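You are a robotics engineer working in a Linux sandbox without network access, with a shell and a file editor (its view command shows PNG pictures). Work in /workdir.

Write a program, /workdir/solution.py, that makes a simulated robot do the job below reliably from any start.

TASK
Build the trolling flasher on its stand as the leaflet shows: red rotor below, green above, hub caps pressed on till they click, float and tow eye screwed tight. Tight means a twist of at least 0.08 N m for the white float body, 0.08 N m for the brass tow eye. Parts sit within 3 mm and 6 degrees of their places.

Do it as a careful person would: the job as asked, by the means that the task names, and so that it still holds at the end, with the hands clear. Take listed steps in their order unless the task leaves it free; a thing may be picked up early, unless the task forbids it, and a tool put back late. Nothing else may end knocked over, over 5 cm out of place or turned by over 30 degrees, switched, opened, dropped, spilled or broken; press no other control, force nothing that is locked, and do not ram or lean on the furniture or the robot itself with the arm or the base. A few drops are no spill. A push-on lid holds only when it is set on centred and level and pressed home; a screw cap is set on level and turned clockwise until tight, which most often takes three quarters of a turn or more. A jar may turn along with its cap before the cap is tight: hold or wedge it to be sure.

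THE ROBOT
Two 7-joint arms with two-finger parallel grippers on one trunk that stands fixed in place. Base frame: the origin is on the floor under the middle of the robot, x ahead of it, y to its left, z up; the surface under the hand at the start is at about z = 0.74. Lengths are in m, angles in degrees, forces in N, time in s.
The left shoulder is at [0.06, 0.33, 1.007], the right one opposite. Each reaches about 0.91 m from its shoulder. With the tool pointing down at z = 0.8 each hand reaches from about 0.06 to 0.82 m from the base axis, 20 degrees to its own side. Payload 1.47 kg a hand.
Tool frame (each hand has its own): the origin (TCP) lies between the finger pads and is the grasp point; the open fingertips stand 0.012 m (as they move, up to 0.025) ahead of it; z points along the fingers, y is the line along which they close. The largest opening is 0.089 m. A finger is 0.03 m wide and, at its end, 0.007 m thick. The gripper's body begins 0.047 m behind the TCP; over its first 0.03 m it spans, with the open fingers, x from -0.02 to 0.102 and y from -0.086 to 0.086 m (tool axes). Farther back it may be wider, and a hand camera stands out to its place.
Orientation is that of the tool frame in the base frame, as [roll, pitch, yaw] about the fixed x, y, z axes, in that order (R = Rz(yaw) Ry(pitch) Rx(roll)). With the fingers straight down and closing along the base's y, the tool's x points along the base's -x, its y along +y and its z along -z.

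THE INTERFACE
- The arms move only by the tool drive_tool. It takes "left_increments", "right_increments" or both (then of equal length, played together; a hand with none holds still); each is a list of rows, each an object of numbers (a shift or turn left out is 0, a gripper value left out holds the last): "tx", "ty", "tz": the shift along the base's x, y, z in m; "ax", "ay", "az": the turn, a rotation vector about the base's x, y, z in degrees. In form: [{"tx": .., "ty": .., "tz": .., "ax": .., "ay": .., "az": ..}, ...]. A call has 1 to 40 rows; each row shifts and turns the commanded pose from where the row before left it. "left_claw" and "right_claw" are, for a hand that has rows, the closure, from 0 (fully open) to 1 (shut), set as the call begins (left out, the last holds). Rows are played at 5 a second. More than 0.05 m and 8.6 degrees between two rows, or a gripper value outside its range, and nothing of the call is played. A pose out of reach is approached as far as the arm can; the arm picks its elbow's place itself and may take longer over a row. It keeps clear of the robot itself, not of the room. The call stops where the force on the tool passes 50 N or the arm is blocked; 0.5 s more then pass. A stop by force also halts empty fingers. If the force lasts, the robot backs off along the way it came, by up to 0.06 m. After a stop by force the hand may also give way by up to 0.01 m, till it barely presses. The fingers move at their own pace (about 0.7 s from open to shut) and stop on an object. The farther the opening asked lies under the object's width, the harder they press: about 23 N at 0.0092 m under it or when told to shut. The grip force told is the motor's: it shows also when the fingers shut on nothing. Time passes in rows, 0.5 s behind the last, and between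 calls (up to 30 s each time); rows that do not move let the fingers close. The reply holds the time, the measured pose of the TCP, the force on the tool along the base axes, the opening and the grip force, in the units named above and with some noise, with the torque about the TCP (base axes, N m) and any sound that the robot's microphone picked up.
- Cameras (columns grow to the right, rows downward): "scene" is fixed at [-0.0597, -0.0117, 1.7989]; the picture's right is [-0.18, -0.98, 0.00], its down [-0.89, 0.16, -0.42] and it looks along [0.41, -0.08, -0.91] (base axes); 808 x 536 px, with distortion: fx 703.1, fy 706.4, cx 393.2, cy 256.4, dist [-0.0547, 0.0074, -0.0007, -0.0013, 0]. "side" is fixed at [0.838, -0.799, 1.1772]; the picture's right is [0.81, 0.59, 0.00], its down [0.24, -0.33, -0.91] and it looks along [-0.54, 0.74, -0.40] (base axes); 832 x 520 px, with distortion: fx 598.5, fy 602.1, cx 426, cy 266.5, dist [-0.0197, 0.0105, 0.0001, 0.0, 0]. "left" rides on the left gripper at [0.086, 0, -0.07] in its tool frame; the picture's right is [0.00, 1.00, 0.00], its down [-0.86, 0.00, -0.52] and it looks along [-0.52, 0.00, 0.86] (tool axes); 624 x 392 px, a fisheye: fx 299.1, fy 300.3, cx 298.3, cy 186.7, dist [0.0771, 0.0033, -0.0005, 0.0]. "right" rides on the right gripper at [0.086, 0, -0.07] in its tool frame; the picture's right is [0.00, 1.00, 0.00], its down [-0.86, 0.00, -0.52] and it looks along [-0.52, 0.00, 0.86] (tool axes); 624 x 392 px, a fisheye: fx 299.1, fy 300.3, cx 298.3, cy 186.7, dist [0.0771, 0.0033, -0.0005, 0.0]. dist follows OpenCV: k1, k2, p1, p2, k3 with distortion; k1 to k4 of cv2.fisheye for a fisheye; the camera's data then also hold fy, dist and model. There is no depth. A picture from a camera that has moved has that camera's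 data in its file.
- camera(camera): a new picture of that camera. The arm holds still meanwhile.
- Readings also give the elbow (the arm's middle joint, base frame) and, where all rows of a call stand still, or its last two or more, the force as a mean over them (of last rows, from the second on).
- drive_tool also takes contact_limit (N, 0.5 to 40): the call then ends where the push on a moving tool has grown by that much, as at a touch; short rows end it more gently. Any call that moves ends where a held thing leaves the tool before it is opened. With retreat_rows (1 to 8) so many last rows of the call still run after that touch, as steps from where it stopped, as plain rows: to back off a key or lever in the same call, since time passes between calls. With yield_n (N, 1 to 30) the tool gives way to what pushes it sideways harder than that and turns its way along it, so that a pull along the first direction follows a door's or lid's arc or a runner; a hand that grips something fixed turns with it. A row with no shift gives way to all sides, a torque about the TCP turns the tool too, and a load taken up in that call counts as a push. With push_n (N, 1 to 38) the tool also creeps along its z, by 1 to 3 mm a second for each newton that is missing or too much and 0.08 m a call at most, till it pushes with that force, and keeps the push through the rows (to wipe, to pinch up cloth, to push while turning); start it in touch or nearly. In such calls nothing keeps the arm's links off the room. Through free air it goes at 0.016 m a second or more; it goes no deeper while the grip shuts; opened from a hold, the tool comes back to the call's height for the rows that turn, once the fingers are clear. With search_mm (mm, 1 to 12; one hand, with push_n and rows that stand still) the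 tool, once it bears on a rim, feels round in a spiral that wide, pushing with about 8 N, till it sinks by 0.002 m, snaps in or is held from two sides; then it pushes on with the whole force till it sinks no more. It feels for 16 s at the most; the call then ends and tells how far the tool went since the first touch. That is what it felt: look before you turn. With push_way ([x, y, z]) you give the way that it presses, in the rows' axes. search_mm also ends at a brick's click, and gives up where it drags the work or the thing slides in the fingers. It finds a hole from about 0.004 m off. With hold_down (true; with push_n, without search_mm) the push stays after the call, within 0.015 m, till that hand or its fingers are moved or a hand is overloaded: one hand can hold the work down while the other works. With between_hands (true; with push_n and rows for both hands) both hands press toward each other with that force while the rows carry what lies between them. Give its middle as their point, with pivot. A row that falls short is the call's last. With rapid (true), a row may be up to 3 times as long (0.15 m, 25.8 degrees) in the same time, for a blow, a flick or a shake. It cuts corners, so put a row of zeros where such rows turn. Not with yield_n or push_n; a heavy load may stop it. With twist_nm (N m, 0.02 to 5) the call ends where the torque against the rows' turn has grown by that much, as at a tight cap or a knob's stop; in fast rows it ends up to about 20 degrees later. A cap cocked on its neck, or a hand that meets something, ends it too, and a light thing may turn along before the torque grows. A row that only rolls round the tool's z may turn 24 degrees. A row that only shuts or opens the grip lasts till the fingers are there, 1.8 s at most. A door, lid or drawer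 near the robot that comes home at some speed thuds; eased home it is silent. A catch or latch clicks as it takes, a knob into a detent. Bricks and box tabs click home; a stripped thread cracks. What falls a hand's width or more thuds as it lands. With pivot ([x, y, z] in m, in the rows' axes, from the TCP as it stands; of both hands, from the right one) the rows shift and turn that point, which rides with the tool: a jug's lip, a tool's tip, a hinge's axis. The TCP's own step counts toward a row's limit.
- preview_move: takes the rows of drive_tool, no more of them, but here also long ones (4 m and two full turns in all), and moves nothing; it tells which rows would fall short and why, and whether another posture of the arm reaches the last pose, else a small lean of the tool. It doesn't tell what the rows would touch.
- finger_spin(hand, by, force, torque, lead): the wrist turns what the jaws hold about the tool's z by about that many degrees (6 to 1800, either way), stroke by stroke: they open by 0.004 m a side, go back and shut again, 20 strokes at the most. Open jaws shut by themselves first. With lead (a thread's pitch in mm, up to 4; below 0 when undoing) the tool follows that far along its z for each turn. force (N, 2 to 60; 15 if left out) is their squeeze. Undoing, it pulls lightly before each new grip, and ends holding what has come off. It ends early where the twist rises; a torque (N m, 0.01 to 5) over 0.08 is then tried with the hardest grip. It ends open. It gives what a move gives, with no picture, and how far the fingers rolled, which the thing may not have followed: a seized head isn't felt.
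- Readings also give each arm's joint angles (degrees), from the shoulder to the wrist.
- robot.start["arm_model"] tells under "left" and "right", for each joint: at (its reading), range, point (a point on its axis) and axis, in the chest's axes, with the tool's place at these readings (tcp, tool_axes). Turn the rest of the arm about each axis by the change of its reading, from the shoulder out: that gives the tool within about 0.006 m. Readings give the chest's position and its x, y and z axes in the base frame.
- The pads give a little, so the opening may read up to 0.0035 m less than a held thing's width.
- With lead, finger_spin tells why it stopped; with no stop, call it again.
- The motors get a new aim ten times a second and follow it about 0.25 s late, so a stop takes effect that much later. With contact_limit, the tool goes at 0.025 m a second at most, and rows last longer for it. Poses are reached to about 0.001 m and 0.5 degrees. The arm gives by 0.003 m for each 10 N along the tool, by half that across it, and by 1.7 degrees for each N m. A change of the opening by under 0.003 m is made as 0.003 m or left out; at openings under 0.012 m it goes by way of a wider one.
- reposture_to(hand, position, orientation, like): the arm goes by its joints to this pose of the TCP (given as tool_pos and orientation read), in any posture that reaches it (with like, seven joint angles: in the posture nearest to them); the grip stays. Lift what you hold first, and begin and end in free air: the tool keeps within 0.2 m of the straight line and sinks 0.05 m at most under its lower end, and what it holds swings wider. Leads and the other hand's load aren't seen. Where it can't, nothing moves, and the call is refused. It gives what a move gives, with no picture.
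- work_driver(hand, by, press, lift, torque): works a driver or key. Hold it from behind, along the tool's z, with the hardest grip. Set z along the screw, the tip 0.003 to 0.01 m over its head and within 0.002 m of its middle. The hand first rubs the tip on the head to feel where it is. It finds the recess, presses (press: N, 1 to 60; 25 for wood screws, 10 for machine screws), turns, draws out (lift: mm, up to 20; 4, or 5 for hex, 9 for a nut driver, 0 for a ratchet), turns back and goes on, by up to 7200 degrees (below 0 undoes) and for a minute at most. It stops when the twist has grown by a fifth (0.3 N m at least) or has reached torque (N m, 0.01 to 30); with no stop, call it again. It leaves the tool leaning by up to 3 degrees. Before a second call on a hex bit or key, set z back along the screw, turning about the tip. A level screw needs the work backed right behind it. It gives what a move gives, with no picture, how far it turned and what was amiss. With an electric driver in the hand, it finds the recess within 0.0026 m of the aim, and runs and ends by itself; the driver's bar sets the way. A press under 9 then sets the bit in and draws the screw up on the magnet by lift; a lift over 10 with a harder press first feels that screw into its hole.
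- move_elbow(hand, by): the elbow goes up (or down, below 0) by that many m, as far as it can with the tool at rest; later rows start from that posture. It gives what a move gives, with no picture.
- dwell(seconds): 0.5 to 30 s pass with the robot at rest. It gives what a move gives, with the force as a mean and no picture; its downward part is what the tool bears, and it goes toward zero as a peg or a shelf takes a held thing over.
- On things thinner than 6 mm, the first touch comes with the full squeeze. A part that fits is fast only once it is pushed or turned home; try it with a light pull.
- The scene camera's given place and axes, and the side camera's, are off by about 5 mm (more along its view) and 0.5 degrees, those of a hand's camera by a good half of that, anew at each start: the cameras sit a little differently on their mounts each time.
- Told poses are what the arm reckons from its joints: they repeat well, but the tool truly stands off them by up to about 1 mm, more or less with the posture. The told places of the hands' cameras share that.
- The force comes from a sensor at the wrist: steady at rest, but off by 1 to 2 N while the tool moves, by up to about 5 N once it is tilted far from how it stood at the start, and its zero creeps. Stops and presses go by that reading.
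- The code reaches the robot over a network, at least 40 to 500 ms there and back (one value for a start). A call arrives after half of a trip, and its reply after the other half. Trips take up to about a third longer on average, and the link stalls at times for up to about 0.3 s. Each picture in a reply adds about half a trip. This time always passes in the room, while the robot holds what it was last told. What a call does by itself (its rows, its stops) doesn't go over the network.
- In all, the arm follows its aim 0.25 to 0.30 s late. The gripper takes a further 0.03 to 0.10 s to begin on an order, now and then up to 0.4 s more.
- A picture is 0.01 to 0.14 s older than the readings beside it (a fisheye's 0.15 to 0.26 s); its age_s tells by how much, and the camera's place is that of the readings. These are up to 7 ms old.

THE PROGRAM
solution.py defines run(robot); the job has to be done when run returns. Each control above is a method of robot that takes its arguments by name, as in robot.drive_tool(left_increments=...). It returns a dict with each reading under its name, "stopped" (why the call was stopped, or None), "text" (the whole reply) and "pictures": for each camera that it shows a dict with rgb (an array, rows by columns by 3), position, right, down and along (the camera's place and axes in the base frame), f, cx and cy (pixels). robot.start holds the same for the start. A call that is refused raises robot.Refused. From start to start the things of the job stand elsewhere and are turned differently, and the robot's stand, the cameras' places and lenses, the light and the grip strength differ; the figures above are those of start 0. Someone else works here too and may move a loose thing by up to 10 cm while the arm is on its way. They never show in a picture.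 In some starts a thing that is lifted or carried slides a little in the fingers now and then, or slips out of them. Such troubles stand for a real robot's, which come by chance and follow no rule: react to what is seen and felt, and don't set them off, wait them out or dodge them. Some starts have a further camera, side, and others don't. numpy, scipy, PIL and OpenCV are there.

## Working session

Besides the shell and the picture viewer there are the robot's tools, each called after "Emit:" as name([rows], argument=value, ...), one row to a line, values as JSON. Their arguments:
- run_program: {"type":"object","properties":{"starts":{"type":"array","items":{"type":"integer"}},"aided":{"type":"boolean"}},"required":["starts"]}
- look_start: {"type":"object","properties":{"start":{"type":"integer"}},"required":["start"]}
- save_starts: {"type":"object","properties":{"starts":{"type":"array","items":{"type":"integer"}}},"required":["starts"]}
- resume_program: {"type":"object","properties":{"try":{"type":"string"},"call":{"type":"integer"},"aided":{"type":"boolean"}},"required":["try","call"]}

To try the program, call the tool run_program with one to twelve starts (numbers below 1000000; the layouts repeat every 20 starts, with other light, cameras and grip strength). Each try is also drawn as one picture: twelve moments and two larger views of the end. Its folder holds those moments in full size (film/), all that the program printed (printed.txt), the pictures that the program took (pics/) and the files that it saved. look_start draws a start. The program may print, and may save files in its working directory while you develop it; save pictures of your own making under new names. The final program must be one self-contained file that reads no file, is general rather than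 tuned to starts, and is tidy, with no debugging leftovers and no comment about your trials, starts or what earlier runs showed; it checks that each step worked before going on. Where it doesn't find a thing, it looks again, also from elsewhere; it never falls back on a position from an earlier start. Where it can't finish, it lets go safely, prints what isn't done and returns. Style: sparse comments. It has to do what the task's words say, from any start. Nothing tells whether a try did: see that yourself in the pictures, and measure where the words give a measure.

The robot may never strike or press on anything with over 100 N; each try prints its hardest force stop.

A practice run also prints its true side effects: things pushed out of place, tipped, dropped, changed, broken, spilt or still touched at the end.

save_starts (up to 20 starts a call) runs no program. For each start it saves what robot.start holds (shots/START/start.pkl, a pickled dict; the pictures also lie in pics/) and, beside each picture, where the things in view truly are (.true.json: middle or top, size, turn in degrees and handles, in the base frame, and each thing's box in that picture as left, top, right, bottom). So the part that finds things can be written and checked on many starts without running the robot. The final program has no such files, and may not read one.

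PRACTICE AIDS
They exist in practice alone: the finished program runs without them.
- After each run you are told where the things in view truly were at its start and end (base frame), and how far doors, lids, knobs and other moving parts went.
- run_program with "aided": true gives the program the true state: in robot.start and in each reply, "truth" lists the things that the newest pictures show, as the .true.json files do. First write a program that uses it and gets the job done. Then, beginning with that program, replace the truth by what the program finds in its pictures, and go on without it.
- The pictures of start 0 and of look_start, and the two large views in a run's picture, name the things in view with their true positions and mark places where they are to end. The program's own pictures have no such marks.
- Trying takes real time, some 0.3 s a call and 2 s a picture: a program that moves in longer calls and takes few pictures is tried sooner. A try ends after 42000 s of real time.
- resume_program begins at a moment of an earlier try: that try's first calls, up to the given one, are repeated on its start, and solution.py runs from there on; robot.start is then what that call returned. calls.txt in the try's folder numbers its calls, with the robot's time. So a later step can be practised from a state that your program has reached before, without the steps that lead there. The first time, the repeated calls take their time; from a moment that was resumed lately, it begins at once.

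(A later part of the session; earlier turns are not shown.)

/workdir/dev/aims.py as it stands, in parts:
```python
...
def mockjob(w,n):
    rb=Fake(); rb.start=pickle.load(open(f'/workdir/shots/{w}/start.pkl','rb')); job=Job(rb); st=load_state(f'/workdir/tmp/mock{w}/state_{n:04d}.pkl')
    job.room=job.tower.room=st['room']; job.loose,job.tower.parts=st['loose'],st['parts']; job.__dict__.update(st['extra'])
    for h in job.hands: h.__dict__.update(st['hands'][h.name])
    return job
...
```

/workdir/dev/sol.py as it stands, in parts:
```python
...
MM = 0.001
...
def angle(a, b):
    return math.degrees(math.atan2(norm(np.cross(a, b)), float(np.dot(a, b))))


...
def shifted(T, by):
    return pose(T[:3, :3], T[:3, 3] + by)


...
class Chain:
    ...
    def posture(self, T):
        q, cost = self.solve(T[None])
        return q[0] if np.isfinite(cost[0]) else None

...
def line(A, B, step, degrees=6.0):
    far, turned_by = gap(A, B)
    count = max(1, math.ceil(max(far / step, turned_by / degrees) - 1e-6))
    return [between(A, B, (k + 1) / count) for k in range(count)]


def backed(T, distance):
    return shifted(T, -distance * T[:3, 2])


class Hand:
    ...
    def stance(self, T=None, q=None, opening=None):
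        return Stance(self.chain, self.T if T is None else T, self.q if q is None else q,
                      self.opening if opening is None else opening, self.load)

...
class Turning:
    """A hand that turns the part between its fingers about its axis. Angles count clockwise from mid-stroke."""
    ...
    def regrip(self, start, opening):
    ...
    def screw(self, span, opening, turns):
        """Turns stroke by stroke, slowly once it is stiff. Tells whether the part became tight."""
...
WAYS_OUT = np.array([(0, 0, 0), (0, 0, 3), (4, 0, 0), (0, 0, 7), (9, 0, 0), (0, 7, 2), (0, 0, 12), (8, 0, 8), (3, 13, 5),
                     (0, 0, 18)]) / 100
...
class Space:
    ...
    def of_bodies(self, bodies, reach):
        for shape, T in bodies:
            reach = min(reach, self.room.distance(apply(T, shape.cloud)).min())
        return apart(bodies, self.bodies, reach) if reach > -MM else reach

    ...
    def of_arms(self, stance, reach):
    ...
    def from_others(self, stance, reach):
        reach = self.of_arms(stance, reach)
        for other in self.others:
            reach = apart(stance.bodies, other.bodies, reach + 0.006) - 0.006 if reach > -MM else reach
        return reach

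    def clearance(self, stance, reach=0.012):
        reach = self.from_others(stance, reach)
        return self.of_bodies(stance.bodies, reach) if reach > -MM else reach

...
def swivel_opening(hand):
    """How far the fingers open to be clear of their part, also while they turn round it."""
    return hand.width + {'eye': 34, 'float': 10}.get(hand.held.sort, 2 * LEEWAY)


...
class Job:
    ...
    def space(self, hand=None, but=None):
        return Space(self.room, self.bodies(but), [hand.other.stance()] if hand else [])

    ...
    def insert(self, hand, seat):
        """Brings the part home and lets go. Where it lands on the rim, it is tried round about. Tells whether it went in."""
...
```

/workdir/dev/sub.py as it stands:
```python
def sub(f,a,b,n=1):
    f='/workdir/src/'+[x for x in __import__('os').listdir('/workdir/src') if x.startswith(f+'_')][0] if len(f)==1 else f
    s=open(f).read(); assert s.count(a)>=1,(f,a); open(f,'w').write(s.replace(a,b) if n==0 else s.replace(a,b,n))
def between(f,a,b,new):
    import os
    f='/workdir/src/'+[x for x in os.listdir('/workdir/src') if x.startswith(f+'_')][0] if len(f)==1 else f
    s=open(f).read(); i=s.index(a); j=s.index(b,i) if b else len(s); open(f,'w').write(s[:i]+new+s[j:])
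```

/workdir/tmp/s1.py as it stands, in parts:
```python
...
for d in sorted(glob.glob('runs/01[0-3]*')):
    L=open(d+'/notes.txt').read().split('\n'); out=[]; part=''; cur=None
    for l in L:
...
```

```bash
cd /workdir && cat > tmp/ed.py <<'EOF'
import sys
sys.path.insert(0,'/workdir/dev')
from sub import sub,between
sub('i', '''    def screw(self, span, opening, turns):
        """Turns stroke by stroke, slowly once it is stiff. Tells whether the part became tight."""
''', '''    def screw(self, span, opening, turns, deeper=0.0):
        """Turns stroke by stroke, slowly once it is stiff, with new grips that lie deeper. Tells whether it became tight."""
''')
sub('i', """                self.regrip(-span / 2, opening)
""", """                self.middle, deeper = shifted(self.middle, self.axis * -deeper), 0
                self.regrip(-span / 2, opening)
""")
sub('l', """        turning, opening, turns = Turning(hand, seat), swivel_opening(hand), 4.2 if hand.held.sort == 'float' else 6
""", """        turning, opening = Turning(hand, seat), swivel_opening(hand)
        turns, deeper = (4.2, 0) if hand.held.sort == 'float' else (6, 0.006)
""")
sub('l', "turning.screw(180, opening, turns)", "turning.screw(180, opening, turns, deeper)")
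EOF
python tmp/ed.py; grep -vE "scatter|  slide" tmp/all_trouble.txt | grep -vE "slipped out|moved into the open" | cut -c1-130; grep -c scatter tmp/all_trouble.txt; ps aux | grep mock | head -2
```

```text
  HIT 364 right rows -7.0
  HIT 365 right rows -7.0
Traceback (most recent call last):
  File "/workdir/dev/mock.py", line 151, in <module>
    job.build(); print('  sim',round(m.t),'calls',m.n,'pics',m.pics,'twists',[round(0.015+0.003*(a-1400),2) for a in m.turns.value
    ~~~~~~~~~^^
  File "/workdir/dev/sol.py", line 2567, in build
    self.advance()
    ~~~~~~~~~~~~^^
  File "/workdir/dev/sol.py", line 2540, in advance
    return self.hand_over(hand) if seat is None else self.set_on(hand, seat)
           ~~~~~~~~~~~~~~^^^^^^
  File "/workdir/dev/sol.py", line 2290, in hand_over
    self.grasp(taker, kind, grasps, g, T @ grasps.T[g], [(kind.shape, T)] + gripper(T @ inv(giver.grip), giver.opening))
    ~~~~~~~~~~^^^^^^^^^^^^^^^^^^^^^^^^^^^^^^^^^^^^^^^^^^^^^^^^^^^^^^^^^^^^^^^^^^^^^^^^^^^^^^^^^^^^^^^^^^^^^^^^^^^^^^^^^^
  File "/workdir/dev/sol.py", line 2164, in grasp
    hand.drive([start], width + 2 * gape, rest=1)
    ~~~~~~~~~~^^^^^^^^^^^^^^^^^^^^^^^^^^^^^^^^^^^
  File "/workdir/dev/sol.py", line 1151, in drive
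    stopped = self.call('drive_tool', poses[k:k + 41], **{self.name + '_increments': rows[k:k + 40]}, **options)
  File "/workdir/dev/sol.py", line 1129, in call
    stopped = self.rig.call(name, **arguments)['stopped'] or ''
              ~~~~~~~~~~~~~^^^^^^^^^^^^^^^^^^^
  File "/workdir/dev/sol.py", line 1290, in call
    self.reply = reply = getattr(self.robot, name)(**arguments)
                         ~~~~~~~~~~~~~~~~~~~~~~~~~^^^^^^^^^^^^^
  File "/workdir/dev/mock.py", line 70, in drive_tool
    d=np.array([r.get(a,0) for a in('tx','ty','tz','ax','ay','az')],float); assert norm(d[:3])<=0.05 and (norm(d[3:])<=8.6*(1+2*bo
                                                                                   ^^^^^^^^^^^^^^^^^^^^^^^^^^^^^^^^^^^^^^^^^^^^^^^
AssertionError: [-0.017 -0.018 -0.011 -9.921  1.747 16.483]
Traceback (most recent call last):
  File "/workdir/dev/mock.py", line 151, in <module>
    job.build(); print('  sim',round(m.t),'calls',m.n,'pics',m.pics,'twists',[round(0.015+0.003*(a-1400),2) for a in m.turns.value
    ~~~~~~~~~^^
  File "/workdir/dev/sol.py", line 2567, in build
    self.advance()
    ~~~~~~~~~~~~^^
  File "/workdir/dev/sol.py", line 2540, in advance
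    return self.hand_over(hand) if seat is None else self.set_on(hand, seat)
           ~~~~~~~~~~~~~~^^^^^^
  File "/workdir/dev/sol.py", line 2290, in hand_over
    self.grasp(taker, kind, grasps, g, T @ grasps.T[g], [(kind.shape, T)] + gripper(T @ inv(giver.grip), giver.opening))
    ~~~~~~~~~~^^^^^^^^^^^^^^^^^^^^^^^^^^^^^^^^^^^^^^^^^^^^^^^^^^^^^^^^^^^^^^^^^^^^^^^^^^^^^^^^^^^^^^^^^^^^^^^^^^^^^^^^^^
  File "/workdir/dev/sol.py", line 2164, in grasp
    hand.drive([start], width + 2 * gape, rest=1)
    ~~~~~~~~~~^^^^^^^^^^^^^^^^^^^^^^^^^^^^^^^^^^^
  File "/workdir/dev/sol.py", line 1151, in drive
    stopped = self.call('drive_tool', poses[k:k + 41], **{self.name + '_increments': rows[k:k + 40]}, **options)
  File "/workdir/dev/sol.py", line 1129, in call
    stopped = self.rig.call(name, **arguments)['stopped'] or ''
              ~~~~~~~~~~~~~^^^^^^^^^^^^^^^^^^^
  File "/workdir/dev/sol.py", line 1290, in call
    self.reply = reply = getattr(self.robot, name)(**arguments)
                         ~~~~~~~~~~~~~~~~~~~~~~~~~^^^^^^^^^^^^^
  File "/workdir/dev/mock.py", line 70, in drive_tool
    d=np.array([r.get(a,0) for a in('tx','ty','tz','ax','ay','az')],float); assert norm(d[:3])<=0.05 and (norm(d[3:])<=8.6*(1+2*bo
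                                                                                   ^^^^^^^^^^^^^^^^^^^^^^^^^^^^^^^^^^^^^^^^^^^^^^^
AssertionError: [  0.016  -0.005   0.013  10.808  -4.525 -15.336]
The flasher is built.
  sim 972 calls 626 pics 147 twists [np.float64(0.12), np.float64(0.13)] cpu 108
[26 t40 c6] SETBACK Lost the bead is not where it was
[526 t789 c95] SETBACK Lost the bead is not where it was
Not done: red vane, red vane, red cap, float, bead, green hub, green vane, green vane, green vane, green vane, green cap, bead, ey
  sim 235 calls 168 pics 47 twists [] cpu 53
[164 t230 c31] SETBACK Blocked the left hand has no free way
[164 t230 c32] SETBACK Blocked the left hand has no free way
[164 t230 c34] SETBACK Blocked the left hand has no free way
[164 t230 c38] SETBACK Setback there is no place to lay the red vane down
[164 t230 c41] SETBACK Setback there is no place to lay the red vane down
[164 t230 c45] SETBACK Setback there is no place to lay the red vane down
[164 t230 c48] SETBACK Setback there is no place to lay the red vane down
[164 t230 c51] SETBACK Setback there is no place to lay the red vane down
  HIT 508 right rows -3.0
The flasher is built.
  sim 1046 calls 677 pics 162 twists [np.float64(0.15), np.float64(0.15)] cpu 137
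[393 t606 c60] SETBACK Lost the green vane has been moved
[455 t684 c70] SETBACK Lost the green vane is not where it was
[463 t696 c72] SETBACK Lost the green vane has been moved
[574 t851 c98] SETBACK Lost the bead is not where it was
[615 t913 c129] SETBACK Lost the eye is not where it was
The flasher is built.
  sim 1135 calls 702 pics 157 twists [np.float64(0.15), np.float64(0.16)] cpu 152
[231 t334 c39] SETBACK Lost the float is not where it was
[351 t579 c57] SETBACK Lost the green hub is not where it was
[424 t681 c93] SETBACK Lost the green vane is not where it was
Traceback (most recent call last):
  File "/workdir/dev/mock.py", line 151, in <module>
    job.build(); print('  sim',round(m.t),'calls',m.n,'pics',m.pics,'twists',[round(0.015+0.003*(a-1400),2) for a in m.turns.value
    ~~~~~~~~~^^
  File "/workdir/dev/sol.py", line 2567, in build
    self.advance()
    ~~~~~~~~~~~~^^
  File "/workdir/dev/sol.py", line 2540, in advance
    return self.hand_over(hand) if seat is None else self.set_on(hand, seat)
           ~~~~~~~~~~~~~~^^^^^^
  File "/workdir/dev/sol.py", line 2290, in hand_over
    self.grasp(taker, kind, grasps, g, T @ grasps.T[g], [(kind.shape, T)] + gripper(T @ inv(giver.grip), giver.opening))
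    ~~~~~~~~~~^^^^^^^^^^^^^^^^^^^^^^^^^^^^^^^^^^^^^^^^^^^^^^^^^^^^^^^^^^^^^^^^^^^^^^^^^^^^^^^^^^^^^^^^^^^^^^^^^^^^^^^^^^
  File "/workdir/dev/sol.py", line 2164, in grasp
    hand.drive([start], width + 2 * gape, rest=1)
    ~~~~~~~~~~^^^^^^^^^^^^^^^^^^^^^^^^^^^^^^^^^^^
  File "/workdir/dev/sol.py", line 1151, in drive
    stopped = self.call('drive_tool', poses[k:k + 41], **{self.name + '_increments': rows[k:k + 40]}, **options)
  File "/workdir/dev/sol.py", line 1129, in call
    stopped = self.rig.call(name, **arguments)['stopped'] or ''
              ~~~~~~~~~~~~~^^^^^^^^^^^^^^^^^^^
  File "/workdir/dev/sol.py", line 1290, in call
    self.reply = reply = getattr(self.robot, name)(**arguments)
                         ~~~~~~~~~~~~~~~~~~~~~~~~~^^^^^^^^^^^^^
  File "/workdir/dev/mock.py", line 70, in drive_tool
    d=np.array([r.get(a,0) for a in('tx','ty','tz','ax','ay','az')],float); assert norm(d[:3])<=0.05 and (norm(d[3:])<=8.6*(1+2*bo
                                                                                   ^^^^^^^^^^^^^^^^^^^^^^^^^^^^^^^^^^^^^^^^^^^^^^^
AssertionError: [-0.011 -0.007 -0.019  9.122  1.9   -7.375]
  HIT 163 left rows -1.6
  HIT 169 left rows -771.7
  HIT 169 left rows -763.8
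  HIT 486 right rows -0.8
Not done: green vane, green vane, green cap, bead, eye (there is no place to lay the green vane down)
  sim 749 calls 490 pics 125 twists [np.float64(0.12)] cpu 95
[176 t260 c32] SETBACK Lost the red vane is not where it was
[208 t308 c39] SETBACK Setback the red vane has slid in the fingers
[215 t318 c40] SETBACK Setback the red vane cannot be handed over as it is held
[219 t324 c42] SETBACK Lost the red vane is not where it was
[425 t658 c72] SETBACK Lost the green vane is not where it was
[486 t742 c84] SETBACK Blocked the right hand has no free way
[486 t742 c86] SETBACK Blocked the right hand has no free way
[486 t742 c87] SETBACK Blocked the right hand has no free way
[486 t742 c89] SETBACK Setback there is no place to lay the green vane down
  REACH 609 right
  REACH 612 right
  REACH 613 right
The flasher is built.
  sim 1011 calls 659 pics 160 twists [np.float64(0.14), np.float64(0.13)] cpu 125
[157 t225 c32] SETBACK Setback the red vane is not to be made out in the fingers
[160 t226 c33] SETBACK Setback the red vane is not to be made out in the fingers
[163 t228 c34] SETBACK Setback the red vane is not to be made out in the fingers
[351 t537 c61] SETBACK Lost the bead is not where it was
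[357 t544 c63] SETBACK Lost the bead is not where it was
[482 t723 c97] SETBACK Lost the green vane is not where it was
[595 t875 c120] SETBACK Setback the eye has slid in the fingers
[614 t904 c122] SETBACK Lost the right arm was held up
  HIT 237 right rows -5.2
  HIT 238 right rows -2.3
  HIT 238 right rows -1.4
Not done: red vane, red cap, float, bead, green hub, green vane, green vane, green vane, green vane, green cap, bead, eye (there i
  sim 346 calls 250 pics 73 twists [] cpu 66
[185 t255 c33] SETBACK Lost the red vane has been moved
[198 t273 c42] SETBACK Lost there is no red vane to be had
[212 t293 c49] SETBACK Lost the red vane has been moved
[225 t311 c52] SETBACK Lost the red vane is not where it was
[246 t339 c57] SETBACK Blocked the right hand has no free way
[246 t339 c59] SETBACK Blocked the right hand has no free way
[246 t339 c61] SETBACK Blocked the right hand has no free way
[246 t339 c65] SETBACK Setback there is no place to lay the red vane down
  HIT 442 left rows -1.5
Not done: green vane, green cap, bead, eye (there is no place to lay the green vane down)
  sim 645 calls 446 pics 112 twists [np.float64(0.15)] cpu 123
[303 t454 c55] SETBACK Lost the green hub has been moved
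[442 t639 c104] SETBACK Blocked the left hand has no free way
[442 t639 c106] SETBACK Blocked the left hand has no free way
[442 t639 c109] SETBACK Blocked the left hand has no free way
[442 t639 c112] SETBACK Setback there is no place to lay the green vane down
[442 t639 c114] SETBACK Setback there is no place to lay the green vane down
[442 t639 c117] SETBACK Setback there is no place to lay the green vane down
[442 t639 c119] SETBACK Setback there is no place to lay the green vane down
[442 t639 c121] SETBACK Setback there is no place to lay the green vane down
The flasher is built.
  sim 1005 calls 644 pics 154 twists [np.float64(0.14), np.float64(0.13)] cpu 173
[75 t108 c19] SETBACK Lost the red vane is not where it was
[317 t486 c59] SETBACK Lost the bead is not where it was
[526 t785 c134] SETBACK Lost the bead is not where it was
The flasher is built.
  sim 1048 calls 674 pics 159 twists [np.float64(0.15), np.float64(0.13)] cpu 114
[300 t468 c49] SETBACK Lost the bead is not where it was
[351 t546 c65] SETBACK Lost the fingers missed the green hub
[460 t705 c84] SETBACK Lost the green vane is not where it was
[657 t1022 c113] SETBACK Lost the fingers missed the part to be turned
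The flasher is built.
  sim 1020 calls 669 pics 167 twists [np.float64(0.12), np.float64(0.13)] cpu 104
[26 t37 c6] SETBACK Lost the bead is not where it was
[126 t166 c25] SETBACK Lost the red vane has been moved
[408 t605 c68] SETBACK Lost the green vane is not where it was
[455 t669 c76] SETBACK Lost the green vane is not where it was
Not done: tightening the eye (the fingers missed the eye)
  sim 1191 calls 785 pics 189 twists [np.float64(0.18), np.float64(-0.14)] cpu 120
[101 t139 c19] SETBACK Lost the red vane is not where it was
[360 t549 c53] SETBACK Lost the bead is not where it was
[444 t659 c69] SETBACK Lost the green vane is not where it was
[595 t870 c94] SETBACK Lost the bead is not where it was
[623 t912 c102] SETBACK Lost the eye is not where it was
[638 t935 c106] SETBACK Setback the eye has slid in the fingers
[645 t947 c106] SETBACK Setback the eye cannot be handed over as it is held
[715 t1096 c114] SETBACK Lost the fingers missed the part to be turned
  HIT 514 right rows -0.9
The flasher is built.
  sim 1058 calls 687 pics 165 twists [np.float64(0.14), np.float64(0.13)] cpu 102
[156 t217 c21] SETBACK Lost the red vane is not where it was
[397 t602 c55] SETBACK Lost the green vane is not where it was
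[524 t776 c75] SETBACK Lost the green vane is not where it was
[617 t907 c98] SETBACK Lost the eye is not where it was
The flasher is built.
  sim 988 calls 634 pics 153 twists [np.float64(0.17), np.float64(0.13)] cpu 88
[155 t217 c20] SETBACK Lost the red vane has been moved
[362 t554 c45] SETBACK Lost the green vane is not where it was
[439 t663 c57] SETBACK Lost the green vane is not where it was
[507 t762 c72] SETBACK Lost the green cap has been moved
Not done: green vane, green vane, green cap, bead, eye (the green vane has been moved)
  sim 842 calls 578 pics 159 twists [np.float64(0.15)] cpu 116
[397 t589 c62] SETBACK Setback the green vane has slid in the fingers
[403 t597 c62] SETBACK Setback the green vane cannot be handed over as it is held
[431 t634 c69] SETBACK Lost the green vane is not where it was
[486 t711 c83] SETBACK Lost the green vane is not where it was
[502 t736 c88] SETBACK Lost the green vane is not where it was
[520 t762 c95] SETBACK Lost the green vane is not where it was
[536 t782 c102] SETBACK Lost the green vane is not where it was
Not done: green vane, green vane, green cap, bead, eye (there is no green vane to be had)
  sim 741 calls 510 pics 138 twists [np.float64(0.12)] cpu 180
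[434 t641 c69] SETBACK Lost the green vane is not in its place
[475 t696 c89] SETBACK Lost there is no green vane to be had
[479 t701 c101] SETBACK Lost there is no green vane to be had
[483 t707 c112] SETBACK Lost there is no green vane to be had
[487 t712 c124] SETBACK Lost there is no green vane to be had
[491 t717 c135] SETBACK Lost there is no green vane to be had
[495 t722 c148] SETBACK Lost there is no green vane to be had
[499 t727 c160] SETBACK Lost there is no green vane to be had
[503 t732 c170] SETBACK Lost there is no green vane to be had
[507 t737 c182] SETBACK Lost there is no green vane to be had
The flasher is built.
  sim 1129 calls 743 pics 182 twists [np.float64(0.13), np.float64(0.13)] cpu 180
[30 t43 c25] SETBACK Lost the bead has been moved
[84 t120 c50] SETBACK Lost the red hub has been moved
100
agent     3117  0.0  0.0   4320  2644 ?        S    06:56   0:00 grep mock
```

```bash
cd /workdir && grep -E "^start|Not done|is built|^Assert" tmp/all_trouble.txt | cut -c1-70 | paste - - | cut -c1-150; for w in 3 7 9 10; do echo == $w; grep -B6 -m1 "SETBACK Blocked" tmp/tr_notes$w.txt | cut -c1-170; done
```

```text
start 0   scatter 23 eye [ 0.383 -0.277  0.757] 103	AssertionError: [-0.017 -0.018 -0.011 -9.921  1.747 16.483]
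start 1   slide 37 bead	AssertionError: [  0.016  -0.005   0.013  10.808  -4.525 -15.336]
start 2   scatter 23 bead [0.465 0.246 0.759] 90	The flasher is built.
start 3   slide 57 red hub	Not done: red vane, red vane, red cap, float, bead, green hub, green v
start 4   scatter 142 red vane [ 0.552 -0.076  0.771] 74	The flasher is built.
start 5   slide 88 red vane	The flasher is built.
start 6   scatter 29 bead [ 0.347 -0.142  0.759] 90	AssertionError: [-0.011 -0.007 -0.019  9.122  1.9   -7.375]
start 7   slide 58 red hub	Not done: green vane, green vane, green cap, bead, eye (there is no pl
start 8   scatter 23 red vane [0.456 0.419 0.771] 74	The flasher is built.
start 9   scatter 12 keel [0.462 0.193 0.758] 90	Not done: red vane, red cap, float, bead, green hub, green vane, green
start 10   slide 158 red vane	Not done: green vane, green cap, bead, eye (there is no place to lay t
start 11   scatter 74 red vane [0.507 0.349 0.771] 74	The flasher is built.
start 12   scatter 57 red hub [0.368 0.464 0.759] 0	The flasher is built.
start 13   scatter 23 bead [0.493 0.351 0.759] 90	The flasher is built.
start 14   scatter 16 green vane [ 0.48  -0.145  0.767] 74	Not done: tightening the eye (the fingers missed the eye)
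start 15   scatter 92 red vane [0.36  0.192 0.76 ] 20	The flasher is built.
start 16   slide 137 red vane	The flasher is built.
start 17   scatter 35 bead [0.438 0.186 0.759] 90	Not done: green vane, green vane, green cap, bead, eye (the green vane
start 18   slide 76 red vane	Not done: green vane, green vane, green cap, bead, eye (there is no gr
start 19   scatter 29 bead [0.357 0.195 0.747] 90	The flasher is built.
== 3
[164 t230 c31] roundabout left None
[164 t230 c31] roundabout left None
[164 t230 c31] roundabout left None
[164 t230 c31] roundabout left None
[164 t230 c31] roundabout left None
[164 t230 c31] roundabout left None
[164 t230 c31] SETBACK Blocked the left hand has no free way
== 7
[486 t742 c84] roundabout right None
[486 t742 c84] roundabout right None
[486 t742 c84] roundabout right None
[486 t742 c84] roundabout right None
[486 t742 c84] roundabout right None
[486 t742 c84] roundabout right None
[486 t742 c84] SETBACK Blocked the right hand has no free way
== 9
[246 t339 c57] roundabout right None
[246 t339 c57] roundabout right None
[246 t339 c57] roundabout right None
[246 t339 c57] roundabout right None
[246 t339 c57] roundabout right None
[246 t339 c57] roundabout right None
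[246 t339 c57] SETBACK Blocked the right hand has no free way
== 10
[442 t639 c104] roundabout left None
[442 t639 c104] roundabout left None
[442 t639 c104] roundabout left None
[442 t639 c104] roundabout left None
[442 t639 c104] roundabout left None
[442 t639 c104] roundabout left None
[442 t639 c104] SETBACK Blocked the left hand has no free way
```

```bash
cd /workdir && for w in 3 7 9 10; do echo == $w; grep -v -E "roundabout|making way|by way" tmp/tr_notes$w.txt | grep -B7 -m1 "SETBACK Blocked" | cut -c1-170; done; cat > tmp/b1.py <<'EOF'
import sys; sys.path[:0]=['/workdir/dev']
from aims import *
for w,n in ((3,164),(7,486),(9,246),(10,442)):
    job=mockjob(w,n); h=job.holder; sp=job.space(h); st=h.stance()
    print(w,h.name,h.held.name,'pos',h.T[:3,3].round(3),'lean',round(angle(h.T[:3,2],-Z)),'q',h.q.round(), 'post',h.chain.posture(h.T) is not None)
    print('  clr',round(sp.clearance(st)/MM,1),'arms',round(sp.of_arms(st,0.012)/MM,1),'others',round(sp.from_others(st,0.012)/MM,1),'bodies',[round(sp.of_bodies([b],0.012)/MM,1) for b in st.bodies])
    for back,out,up in WAYS_OUT:
        T=shifted(backed(h.T,back),[0,out*h.side,up]); q=h.chain.posture(T)
        print('   ',back,out,up,q is not None and np.abs(q-h.q).max().round(),[round(sp.clearance(h.stance(S))/MM,1) for S in line(h.T,T,0.012)])
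EOF
python tmp/b1.py
```

```text
== 3
[155 t218 c27] examined red vane free 830.06 moved [0.14 0.09 0.17] tilt 20.11 19.84 0.8 0.79
[155 t218 c30] plan 7.5 left width 12 q 1.53 lean 23.93 pass model
[158 t221 c30] last look [0.21 0.17 0.09] 0.14 0.86 0.86
[161 t226 c30] at grasp [-0.23 0.1 0.48] [-0.13 0.28 0.06] gape 4.5
[162 t227 c30] shut 12.14 of 12 [-0.21 -0.06 -0.44] 0
[163 t228 c30] ======== step 5 red vane ['left']
[163 t228 c30] hand over 3.57 width 12 q 1.66 at [0.42 0.19 0.81]
[164 t230 c31] SETBACK Blocked the left hand has no free way
== 7
[477 t728 c82] examined green vane free 871.55 moved [ 0.04 -0.29 0.33] tilt 73.66 73.48 0.86 0.83
[477 t728 c83] plan 6.8 right width 1 q 1.36 lean 46.88 pass model
[480 t733 c83] last look [-0.06 0.25 -0.4 ] 0.34 0.94 0.85
[483 t738 c83] at grasp [ 0.11 -0.06 -0.55] [ 0.14 0.22 -0.12] gape 3.5
[484 t739 c83] shut 1.11 of 1 [-0.02 -0.14 0.01] 0
[485 t740 c83] ======== step 13 green vane ['right']
[485 t740 c84] hand over 2.08 width 12 q 1.31 at [ 0.35 -0.24 0.82]
[486 t742 c84] SETBACK Blocked the right hand has no free way
== 9
[236 t324 c55] examined red vane free 1273.6 moved [-0.04 -0.04 -0.03] tilt 73.66 74.19 0.97 0.86
[236 t324 c56] plan 5.44 right width 1 q 1.14 lean 24.86 pass model
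[240 t331 c56] last look [ 0.08 0.07 -0.14] 0.04 1.0 0.88
[243 t335 c56] at grasp [-0.18 -0.09 -0.36] [ 0.08 -0.21 0.15] gape 4.5
[244 t337 c56] shut 1.24 of 1 [-0.54 0.01 0.05] 0
[245 t337 c56] ======== step 6 red vane ['right']
[245 t337 c56] hand over 1.94 width 12 q 1.31 at [ 0.6 -0.13 0.8 ]
[246 t339 c57] SETBACK Blocked the right hand has no free way
== 10
[433 t626 c102] examined green vane free 751.86 moved [0.11 0.11 0.22] tilt 73.66 73.69 0.88 0.87
[433 t626 c103] plan 6.88 left width 1 q 1.74 lean 46.66 pass model
[436 t631 c103] last look [ 0.01 -0.15 -0.17] 0.06 0.93 0.8
[439 t636 c103] at grasp [ 0.17 -0.08 -0.56] [-0.2 -0.14 0.18] gape 3.5
[440 t637 c103] shut 1.11 of 1 [ 0.36 -0.13 -0.08] 0
[441 t638 c103] ======== step 14 green vane ['left']
[441 t638 c103] hand over 2.08 width 12 q 1.31 at [0.3 0.27 0.81]
[442 t639 c104] SETBACK Blocked the left hand has no free way
3 left red vane pos [0.352 0.109 0.812] lean 24 q [ 28.  -2.  -0. 150.  42.  37.  19.] post True
  clr 6.4 arms 12.0 others 12.0 bodies [np.float64(8.2), 12.0, 12.0, np.float64(6.4)]
    0.0 0.0 0.0 0.0 [np.float64(6.4)]
    0.0 0.0 0.03 5.0 [np.float64(-0.9), np.float64(-4.3), np.float64(-0.4)]
    0.04 0.0 0.0 7.0 [np.float64(-0.2), np.float64(-3.5), np.float64(-0.3), np.float64(0.3)]
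    0.0 0.0 0.07 11.0 [np.float64(-2.5), np.float64(-1.4), np.float64(0.3), np.float64(1.8), np.float64(9.5), np.float64(12.0)]
    0.09 0.0 0.0 16.0 [np.float64(-1.2), np.float64(-2.3), np.float64(-0.1), np.float64(-0.1), np.float64(1.8), np.float64(9.2), np.float64(12.0), np.float64(12.0)]
    0.0 0.07 0.02 12.0 [np.float64(4.8), np.float64(3.6), np.float64(2.2), np.float64(0.1), np.float64(-0.5), np.float64(-0.1), np.float64(-0.1)]
    0.0 0.0 0.12 19.0 [np.float64(-2.8), np.float64(-1.3), np.float64(-0.2), np.float64(2.7), np.float64(10.7), np.float64(12.0), np.float64(12.0), np.float64(12.0), np.float64(12.0), np.float64(12.0)]
    0.08 0.0 0.08 27.0 [np.float64(-1.8), np.float64(-2.7), np.float64(-0.5), np.float64(-0.5), np.float64(4.9), np.float64(11.8), np.float64(12.0), np.float64(12.0), np.float64(12.0), np.float64(12.0), np.float64(12.0), np.float64(12.0), np.float64(12.0), np.float64(12.0)]
    0.03 0.13 0.05 26.0 [np.float64(2.9), np.float64(-0.8), np.float64(-0.3), np.float64(-0.2), np.float64(-0.5), np.float64(1.3), np.float64(10.4), np.float64(12.0), np.float64(12.0), np.float64(12.0), np.float64(12.0), np.float64(12.0), np.float64(12.0), np.float64(12.0)]
    0.0 0.0 0.18 29.0 [np.float64(-2.8), np.float64(-1.3), np.float64(-0.2), np.float64(2.7), np.float64(10.7), np.float64(12.0), np.float64(12.0), np.float64(12.0), np.float64(12.0), np.float64(12.0), np.float64(12.0), np.float64(12.0), np.float64(12.0), np.float64(12.0), np.float64(12.0)]
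7 right green vane pos [ 0.38  -0.079  0.805] lean 47 q [  6.  22.   1. 155. -67. -45. -95.] post True
  clr 4.3 arms 12.0 others 12.0 bodies [np.float64(4.3), np.float64(7.2), 12.0, np.float64(10.8)]
    0.0 0.0 0.0 0.0 [np.float64(4.3)]
    0.0 0.0 0.03 10.0 [np.float64(3.2), np.float64(-0.5), np.float64(-0.4)]
    0.04 0.0 0.0 12.0 [np.float64(4.3), np.float64(0.5), np.float64(-0.3), np.float64(-0.5)]
    0.0 0.0 0.07 25.0 [np.float64(1.8), np.float64(-0.4), np.float64(-0.4), np.float64(1.5), np.float64(10.0), np.float64(12.0)]
    0.09 0.0 0.0 232.0 [np.float64(4.3), np.float64(-0.3), np.float64(-0.4), np.float64(-0.4), np.float64(-0.4), np.float64(4.3), np.float64(10.0), np.float64(12.0)]
    0.0 0.07 0.02 21.0 [np.float64(2.7), np.float64(2.0), np.float64(2.1), np.float64(3.3), np.float64(4.4), np.float64(6.8), np.float64(11.4)]
    0.0 0.0 0.12 251.0 [np.float64(1.5), np.float64(-0.4), np.float64(-0.5), np.float64(2.6), np.float64(10.8), np.float64(12.0), np.float64(12.0), np.float64(12.0), np.float64(7.6), np.float64(5.7)]
    0.08 0.0 0.08 257.0 [np.float64(2.5), np.float64(-0.2), np.float64(-0.5), np.float64(-0.4), np.float64(5.3), np.float64(12.0), np.float64(12.0), np.float64(12.0), np.float64(12.0), np.float64(12.0), np.float64(12.0), np.float64(12.0), np.float64(12.0)]
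    0.03 0.13 0.05 230.0 [np.float64(2.6), np.float64(1.6), np.float64(1.0), np.float64(0.2), np.float64(3.4), np.float64(7.2), np.float64(9.8), np.float64(12.0), np.float64(12.0), np.float64(12.0), np.float64(12.0), np.float64(12.0), np.float64(12.0), np.float64(12.0)]
    0.0 0.0 0.18 False [np.float64(1.5), np.float64(-0.4), np.float64(-0.5), np.float64(2.6), np.float64(10.8), np.float64(12.0), np.float64(12.0), np.float64(12.0), np.float64(7.6), np.float64(5.7), np.float64(6.1), np.float64(12.0), np.float64(12.0), np.float64(12.0), np.float64(12.0)]
9 right red vane pos [ 0.585 -0.022  0.798] lean 25 q [  22.   32.    4.  107.   36.   32. -121.] post True
  clr 8.1 arms 12.0 others 12.0 bodies [np.float64(8.3), np.float64(8.1), 12.0, 12.0]
    0.0 0.0 0.0 0.0 [np.float64(8.1)]
    0.0 0.0 0.03 3.0 [np.float64(4.8), np.float64(1.2), np.float64(-1.4)]
    0.04 0.0 0.0 6.0 [np.float64(8.3), np.float64(1.6), np.float64(-0.5), np.float64(-2.0)]
    0.0 0.0 0.07 8.0 [np.float64(4.3), np.float64(0.0), np.float64(-0.7), np.float64(-0.4), np.float64(0.7), np.float64(9.6)]
    0.09 0.0 0.0 12.0 [np.float64(7.8), np.float64(-0.1), np.float64(-0.5), np.float64(-4.8), np.float64(1.3), np.float64(9.8), np.float64(12.0), np.float64(12.0)]
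    0.0 0.07 0.02 7.0 [np.float64(12.0), np.float64(12.0), np.float64(10.0), np.float64(7.8), np.float64(4.5), np.float64(1.8), np.float64(5.7)]
    0.0 0.0 0.12 14.0 [np.float64(4.2), np.float64(-0.1), np.float64(-0.5), np.float64(-0.2), np.float64(1.7), np.float64(11.4), np.float64(12.0), np.float64(12.0), np.float64(12.0), np.float64(12.0)]
    0.08 0.0 0.08 18.0 [np.float64(6.3), np.float64(0.1), np.float64(-0.2), np.float64(-0.7), np.float64(1.3), np.float64(11.9), np.float64(12.0), np.float64(12.0), np.float64(12.0), np.float64(12.0), np.float64(12.0), np.float64(12.0), np.float64(12.0), np.float64(12.0)]
    0.03 0.13 0.05 15.0 [np.float64(12.0), np.float64(7.6), np.float64(5.4), np.float64(-0.4), np.float64(-1.8), np.float64(6.2), np.float64(9.5), np.float64(10.9), np.float64(12.0), np.float64(12.0), np.float64(12.0), np.float64(12.0), np.float64(12.0), np.float64(12.0)]
    0.0 0.0 0.18 21.0 [np.float64(4.2), np.float64(-0.1), np.float64(-0.5), np.float64(-0.2), np.float64(1.7), np.float64(11.4), np.float64(12.0), np.float64(12.0), np.float64(12.0), np.float64(12.0), np.float64(12.0), np.float64(12.0), np.float64(12.0), np.float64(12.0), np.float64(12.0)]
10 left green vane pos [0.38  0.06  0.804] lean 47 q [ 18.  21.   2. 125.  47.  65. -48.] post True
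  clr 6.4 arms 12.0 others 12.0 bodies [np.float64(6.4), 12.0, 12.0, np.float64(7.4)]
    0.0 0.0 0.0 0.0 [np.float64(6.4)]
    0.0 0.0 0.03 4.0 [np.float64(2.4), np.float64(-0.1), np.float64(-0.4)]
    0.04 0.0 0.0 5.0 [np.float64(4.9), np.float64(-0.3), np.float64(-0.4), np.float64(-2.9)]
    0.0 0.0 0.07 9.0 [np.float64(1.2), np.float64(-0.4), np.float64(-0.5), np.float64(-0.4), np.float64(7.7), np.float64(12.0)]
    0.09 0.0 0.0 12.0 [np.float64(4.6), np.float64(-0.3), np.float64(-0.4), np.float64(-4.5), np.float64(3.9), np.float64(12.0), np.float64(12.0), np.float64(12.0)]
    0.0 0.07 0.02 9.0 [np.float64(4.8), np.float64(4.4), np.float64(3.9), np.float64(4.3), np.float64(5.5), np.float64(8.2), np.float64(11.9)]
    0.0 0.0 0.12 14.0 [np.float64(1.0), np.float64(-0.5), np.float64(-0.4), np.float64(0.1), np.float64(8.7), np.float64(12.0), np.float64(11.5), np.float64(9.6), np.float64(7.4), np.float64(2.7)]
    0.08 0.0 0.08 20.0 [np.float64(1.7), np.float64(-0.3), np.float64(-2.3), np.float64(-0.3), np.float64(8.5), np.float64(12.0), np.float64(12.0), np.float64(12.0), np.float64(12.0), np.float64(12.0), np.float64(12.0), np.float64(12.0), np.float64(12.0)]
    0.03 0.13 0.05 19.0 [np.float64(5.1), np.float64(3.1), np.float64(1.5), np.float64(3.9), np.float64(6.8), np.float64(8.8), np.float64(12.0), np.float64(12.0), np.float64(12.0), np.float64(12.0), np.float64(12.0), np.float64(12.0), np.float64(12.0), np.float64(12.0)]
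    0.0 0.0 0.18 20.0 [np.float64(1.0), np.float64(-0.5), np.float64(-0.4), np.float64(0.1), np.float64(8.7), np.float64(12.0), np.float64(11.5), np.float64(9.6), np.float64(7.4), np.float64(2.7), np.float64(3.0), np.float64(12.0), np.float64(12.0), np.float64(12.0), np.float64(12.0)]
```

```bash
cd /workdir && awk '/^start 17/{f=1} /^start 19/{f=0} f' tmp/all_trouble.txt | grep -E "green|start" | grep -v SETB | cut -c1-100; echo; awk '{split($1,a,"["); if (a[2]+0>=440) print}' tmp/tr_notes17.txt | grep -v -E "making way|by way|====" | head -34 | cut -c1-170; echo;  awk '{split($1,a,"["); if (a[2]+0>=415) print}' tmp/tr_notes18.txt | grep -v -E "making way|by way|====" | head -36 | cut -c1-170
```

```text
start 17   scatter 35 bead [0.438 0.186 0.759] 90
  scatter 378 green vane [ 0.474 -0.108  0.755] 20
  slide 394 green vane
  scatter 445 green vane [ 0.546 -0.244  0.767] 20
  scatter 451 green vane [ 0.452 -0.041  0.767] 20
  scatter 475 green vane [0.39  0.026 0.767] 74
  scatter 481 green vane [ 0.362 -0.053  0.755] 74
Not done: green vane, green vane, green cap, bead, eye (the green vane has been moved)
start 18   slide 76 red vane
  scatter 355 green vane [ 0.541 -0.074  0.767] 20
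  slide 364 green vane
  scatter 370 green vane [0.463 0.009 0.767] 20
  slide 423 green vane
Not done: green vane, green vane, green cap, bead, eye (there is no green vane to be had)

[442 t648 c71] at grasp [-0.37 -0.35 -0.45] [ 0.02 -0.45 0.12] gape 2.5
[443 t649 c71] shut 12.1 of 12 [-0.29 0.18 -0.06] 0
[449 t660 c72] sight [0.05 0.1 0.03] [-0.24 0.26 0.03] apart [ 0.18 -0.51 -0.18] 0.98 0.79
[449 t660 c72] grip right [ 0.46 0.06 -0.11] [0.15 0.49 0.14] judge 0.99 0.7 opening 12.1
[452 t662 c72] stopped right the held thing left the tool [-0.28 -0. -0.04] [-0. 0.01 -0.01]
[452 t662 c72] SETBACK Lost the green vane slipped out of the fingers
[456 t667 c73] sight [0.04 0.01 0.03] [-0.22 0.22 0.04] apart [ 0.02 0.27 -0.19] 0.99 0.8
[456 t667 c73] on tower green vane [-1.66 0.39 0.52] [-0.53 -3.3 -4.06] 0.51 0.12
[462 t677 c75] examined green vane free 879.07 moved [-0.02 -0.11 0.05] tilt 20.11 20.24 0.83 0.84
[462 t677 c78] no plan
[467 t684 c79] examined green vane free 1467.71 moved [ 0.08 -0.05 -0.09] tilt 20.11 20.06 0.99 0.9
[467 t684 c79] plan 1.8 right width 12 q 1.31 lean 18.06 set model
[469 t685 c80] last look [-0.08 0.09 0.32] 0.08 0.99 0.89
[472 t690 c80] at grasp [-0.38 -0.11 -0.08] [-0.03 0.19 -0.2 ] gape 4.5
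[473 t691 c80] shut 12.11 of 12 [-0.31 0.23 -0.17] 0
[476 t696 c80] stopped right the held thing left the tool [ 0. 0.06 -0.04] [ 0. -0.01 0.01]
[476 t696 c80] SETBACK Lost the green vane slipped out of the fingers
[480 t702 c81] sight [0.05 0.01 0.06] [-0.25 0.22 0. ] apart [-0.03 0.37 -0.25] 0.99 0.81
[480 t702 c81] on tower green vane [ 3.85 0.92 -0.65] [-1.12 -5.79 -5.36] 0.38 0.14
[486 t711 c83] examined green vane free 0 moved [ 0.98 0.81 -1.98] tilt 20.11 22.64 0.19 0.07
[486 t711 c83] SETBACK Lost the green vane is not where it was
[491 t721 c84] sight [ 0.18 0.11 -0.25] [-0.08 0.28 0.14] apart [-0.01 0.16 0.01] 0.98 0.79
[491 t721 c84] on tower green vane [-0.26 0.96 0.03] [ 4.58 -3.31 -1.39] 0.56 0.11
[497 t729 c85] examined green vane free 1372.3 moved [-0.01 -0.04 0.1 ] tilt 73.66 73.19 0.95 0.88
[497 t729 c86] no plan
[502 t736 c88] examined green vane free 0 moved [-0.01 -0.31 0.26] tilt 73.66 73.21 0.63 0.79
[502 t736 c88] SETBACK Lost the green vane is not where it was
[507 t744 c89] sight [-0.13 0.17 -0.15] [-0.11 0.15 -0.1 ] apart [-0.22 -0.02 -0.02] 0.98 0.83
[507 t744 c89] on tower green vane [-0.65 0.31 1.27] [ 0.49 -1.99 -0.48] 0.43 0.12
[513 t751 c91] examined green vane free 1282.94 moved [ 0.09 -0.18 0.24] tilt 73.66 73.3 0.93 0.83
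[513 t751 c91] no plan
[520 t762 c95] examined green vane free 0 moved [ 0.06 -0.33 0.37] tilt 73.66 73.06 0.67 0.8
[520 t762 c95] SETBACK Lost the green vane is not where it was
[525 t767 c96] sight [ 0.03 -0.2 0.09] [-0.21 0.12 -0.07] apart [-0.03 0.36 -0.27] 0.98 0.81

[415 t617 c66] shut 12.11 of 12 [ 0.04 -0.4 -0.06] 0
[421 t628 c67] sight [ 0.26 -0.17 -0.17] [-0.56 -0.39 -0.25] apart [1.04 0.6 0.61] 0.97 0.77
[421 t628 c67] grip right [-0.07 -0.09 0.62] [-0.11 0.14 0.18] judge 0.98 0.78 opening 12.11
[424 t629 c67] before descent [-0.25 0.09 14.47] entry 10.0 lean 20.83 -0.07
[425 t632 c67] down [-0.25 0.09 -1.53] [0.23 0.15 0.21]
[427 t634 c67] on tower green vane [ 0.51 -0.38 -4.41] [ 6.23 -1.75 1.08] 0.53 0.14
[434 t641 c68] sight [0.17 0.53 0.17] [-0.41 -0.89 0.23] apart [-0.25 -0.05 -0.1 ] 0.96 0.68
[434 t641 c69] on tower green vane [-1.31 -1.33 4.13] [1.17 3.75 1.02] 0.57 0.11
[434 t641 c69] SETBACK Lost the green vane is not in its place
[437 t643 c69] sight [-0.4 0.04 0.09] [-0.43 -0.85 -0. ] apart [0.27 0.06 0.12] 0.97 0.68
[437 t643 c70] on tower green vane [-0.25 -1.52 5.33] [-0.03 -0.56 0.99] 0.56 0.13
[443 t652 c71] examined green vane free 915.79 moved [0.08 0.05 0.03] tilt 20.11 19.54 0.73 0.89
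[443 t652 c73] no plan
[448 t658 c74] examined green vane free 1517.05 moved [-0.14 0.06 -0.18] tilt 20.11 19.95 1.0 0.87
[448 t658 c75] plan 3.41 right width 12 q 1.37 lean 44.29 set model
[451 t663 c76] last look [0.18 0.06 0.18] 0.16 1.0 0.93
[454 t667 c76] at grasp [ 0.59 -0.21 0.54] [ 0.02 -0.26 0.15] gape 4.5
[455 t669 c76] shut 12.11 of 12 [-0.19 0.03 -0.24] 0
[461 t679 c77] sight [-0.23 -0.08 0.23] [-0.56 -0.39 0.02] apart [1.19 0.31 0.3 ] 0.98 0.78
[461 t679 c77] grip right [-0.54 -0.04 -0.92] [0.15 0.17 0.03] judge 0.98 0.85 opening 12.11
[464 t680 c77] before descent [ 0.37 0.14 13.58] entry 10.0 lean 30.51 0.12
[465 t683 c77] stopped right touch row's line [-0.14 -0.29 -0.16] [-0.01 -0.01 0.01]
[465 t683 c77] down [0.36 0.14 0.29] [-0.14 -0.29 -0.16]
[467 t685 c77] on tower green vane [ 0.5 0.57 -0.04] [ 0.97 -0.48 -0.21] 0.98 0.71
[475 t696 c79] examined green vane free 873.17 moved [-0.07 -0.09 0.04] tilt 19.54 19.57 0.72 0.89
[475 t696 c81] no plan
[475 t696 c89] SETBACK Lost there is no green vane to be had
[479 t701 c91] examined green vane free 908.27 moved [0.07 0.02 0.01] tilt 20.11 19.57 0.73 0.88
[479 t701 c93] no plan
[479 t701 c101] SETBACK Lost there is no green vane to be had
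[483 t707 c103] examined green vane free 907.71 moved [0.08 0.02 0.04] tilt 20.11 19.54 0.73 0.88
[483 t707 c105] no plan
[483 t707 c112] SETBACK Lost there is no green vane to be had
[487 t712 c114] examined green vane free 911.25 moved [0.05 0.04 0.04] tilt 20.11 19.48 0.73 0.88
[487 t712 c116] no plan
[487 t712 c124] SETBACK Lost there is no green vane to be had
```

```bash
cd /workdir && cat tmp/s1.py | head -30; for f in runs/*/notes.txt; do grep -H -B3 "slipped out" $f | grep -E "slipped|====|shut|before|down|hand over" | sed 's/runs\///; s/\/notes.txt//' | cut -c1-130; done | head -60
```

```text
import re,glob
for d in sorted(glob.glob('runs/01[0-3]*')):
    L=open(d+'/notes.txt').read().split('\n'); out=[]; part=''; cur=None
    for l in L:
        m=re.match(r'\[(\d+) t(\d+).*?\] (.*)',l)
        if not m: continue
        n,x=int(m[1]),m[3]
        if x.startswith('===='): part=''.join(w[0] for w in x.split('[')[0].split()[3:])
        if x.startswith('plan'):
            w=re.search(r'width (\S+)',x); le=re.search(r'lean (\S+)',x); info=f"w{float(w[1]):.0f}l{float(le[1]):.0f}" if w and le else x[:20]
        if x.startswith('hand over'): info='HO'
        if x.startswith('shut'):
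            f=re.findall(r'\[(.*?)\]',x)[0].split(); cur=[f'{part}:{info}f{float(f[2]):.1f}',n]; out.append(cur)
        if 'slipped' in x and 'SETBACK' in x and cur: cur[0]+=f'**SLIP+{n-cur[1]}@{n}'
    print(d[5:],len(out),' '.join(c[0] for c in out if 'SLIP' in c[0] or 'w1l' in c[0] or 'w8l' in c[0]))
011_start4-[42 t77 c29] shut 12.1 of 12 [-0.1 0. 0.5] 28.1
011_start4:[45 t80 c29] SETBACK the keel slipped out of the fingers
012_start0:[603 t1304 c200] SETBACK Lost the green vane slipped out of the fingers
012_start13-[149 t224 c59] shut 12.0 of 12 [ 0.2 -0.7 -0.7] 21.8
012_start13-[150 t225 c59] ======== step 4 red vane ['left']
012_start13:[151 t226 c60] SETBACK Lost the red vane slipped out of the fingers
012_start13-[246 t374 c98] shut 27.5 of 37.98 [ 1. -3.2 1.5] 21.4
012_start13:[249 t379 c98] SETBACK Lost the red vane slipped out of the fingers
012_start13-[374 t594 c132] ======== step 8 float ['right']
012_start13-[374 t594 c132] hand over 0.51 width 5 q 0.4 at [ 0.47 -0.28 0.83]
012_start13:[375 t594 c132] SETBACK Lost the float slipped out of the fingers
012_start4-[224 t353 c63] hand over 2.04 width 12 q 1.38 at [0.45 0.17 0.8 ]
012_start4:[228 t361 c63] SETBACK Lost the red vane slipped out of the fingers
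012_start4-[1026 t2038 c310] shut 4.1 of 4.0 [-0.1 0.1 1.1] 26.0
012_start4-[1027 t2039 c310] ======== step 17 eye ['left']
012_start4:[1028 t2042 c310] SETBACK Lost the eye slipped out of the fingers
012_start7-[295 t550 c91] ======== step 6 red vane ['right']
012_start7:[299 t557 c91] SETBACK Lost the red vane slipped out of the fingers
012_start7-[773 t1671 c243] ======== step 9 bead ['left']
012_start7:[774 t1673 c243] SETBACK Lost the bead slipped out of the fingers
012_start7:[858 t1835 c274] SETBACK Lost the green hub slipped out of the fingers
012_start7-[1000 t2121 c324] ======== step 13 green vane ['right']
012_start7:[1001 t2122 c324] SETBACK Lost the green vane slipped out of the fingers
012_start7:[1273 t2629 c388] SETBACK Lost the bead slipped out of the fingers
012_start7:[1451 t3040 c443] SETBACK Lost the eye slipped out of the fingers
013_start5-[135 t216 c41] shut 1.2 of 1 [0.7 0. 1.3] 23.4
013_start5-[136 t216 c41] ======== step 4 red vane ['right']
013_start5-[136 t216 c41] hand over 1.84 width 12 q 1.12 at [0.4 0.17 0.82]
013_start5:[137 t218 c42] SETBACK Lost the red vane slipped out of the fingers
013_start5-[246 t391 c72] ======== step 6 red vane ['left']
013_start5-[246 t391 c72] hand over 2.16 width 12 q 1.38 at [0.55 0.23 0.81]
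013_start5:[248 t395 c72] SETBACK Lost the red vane slipped out of the fingers
013_start8-[598 t1079 c135] shut 12.9 of 23.87 [ 0.7 -0.5 4.6] 27.8
013_start8:[601 t1085 c136] SETBACK Lost the green vane slipped out of the fingers
013_start8-[678 t1196 c157] shut 1.2 of 1 [ 0.2 -1.3 2.1] 23.9
013_start8:[679 t1197 c157] SETBACK Lost the green vane slipped out of the fingers
013_start8-[716 t1249 c168] ======== step 14 green vane ['right']
013_start8-[716 t1249 c169] hand over 2.04 width 12 q 1.38 at [ 0.52 -0.15 0.81]
013_start8:[717 t1252 c169] SETBACK Lost the green vane slipped out of the fingers
```

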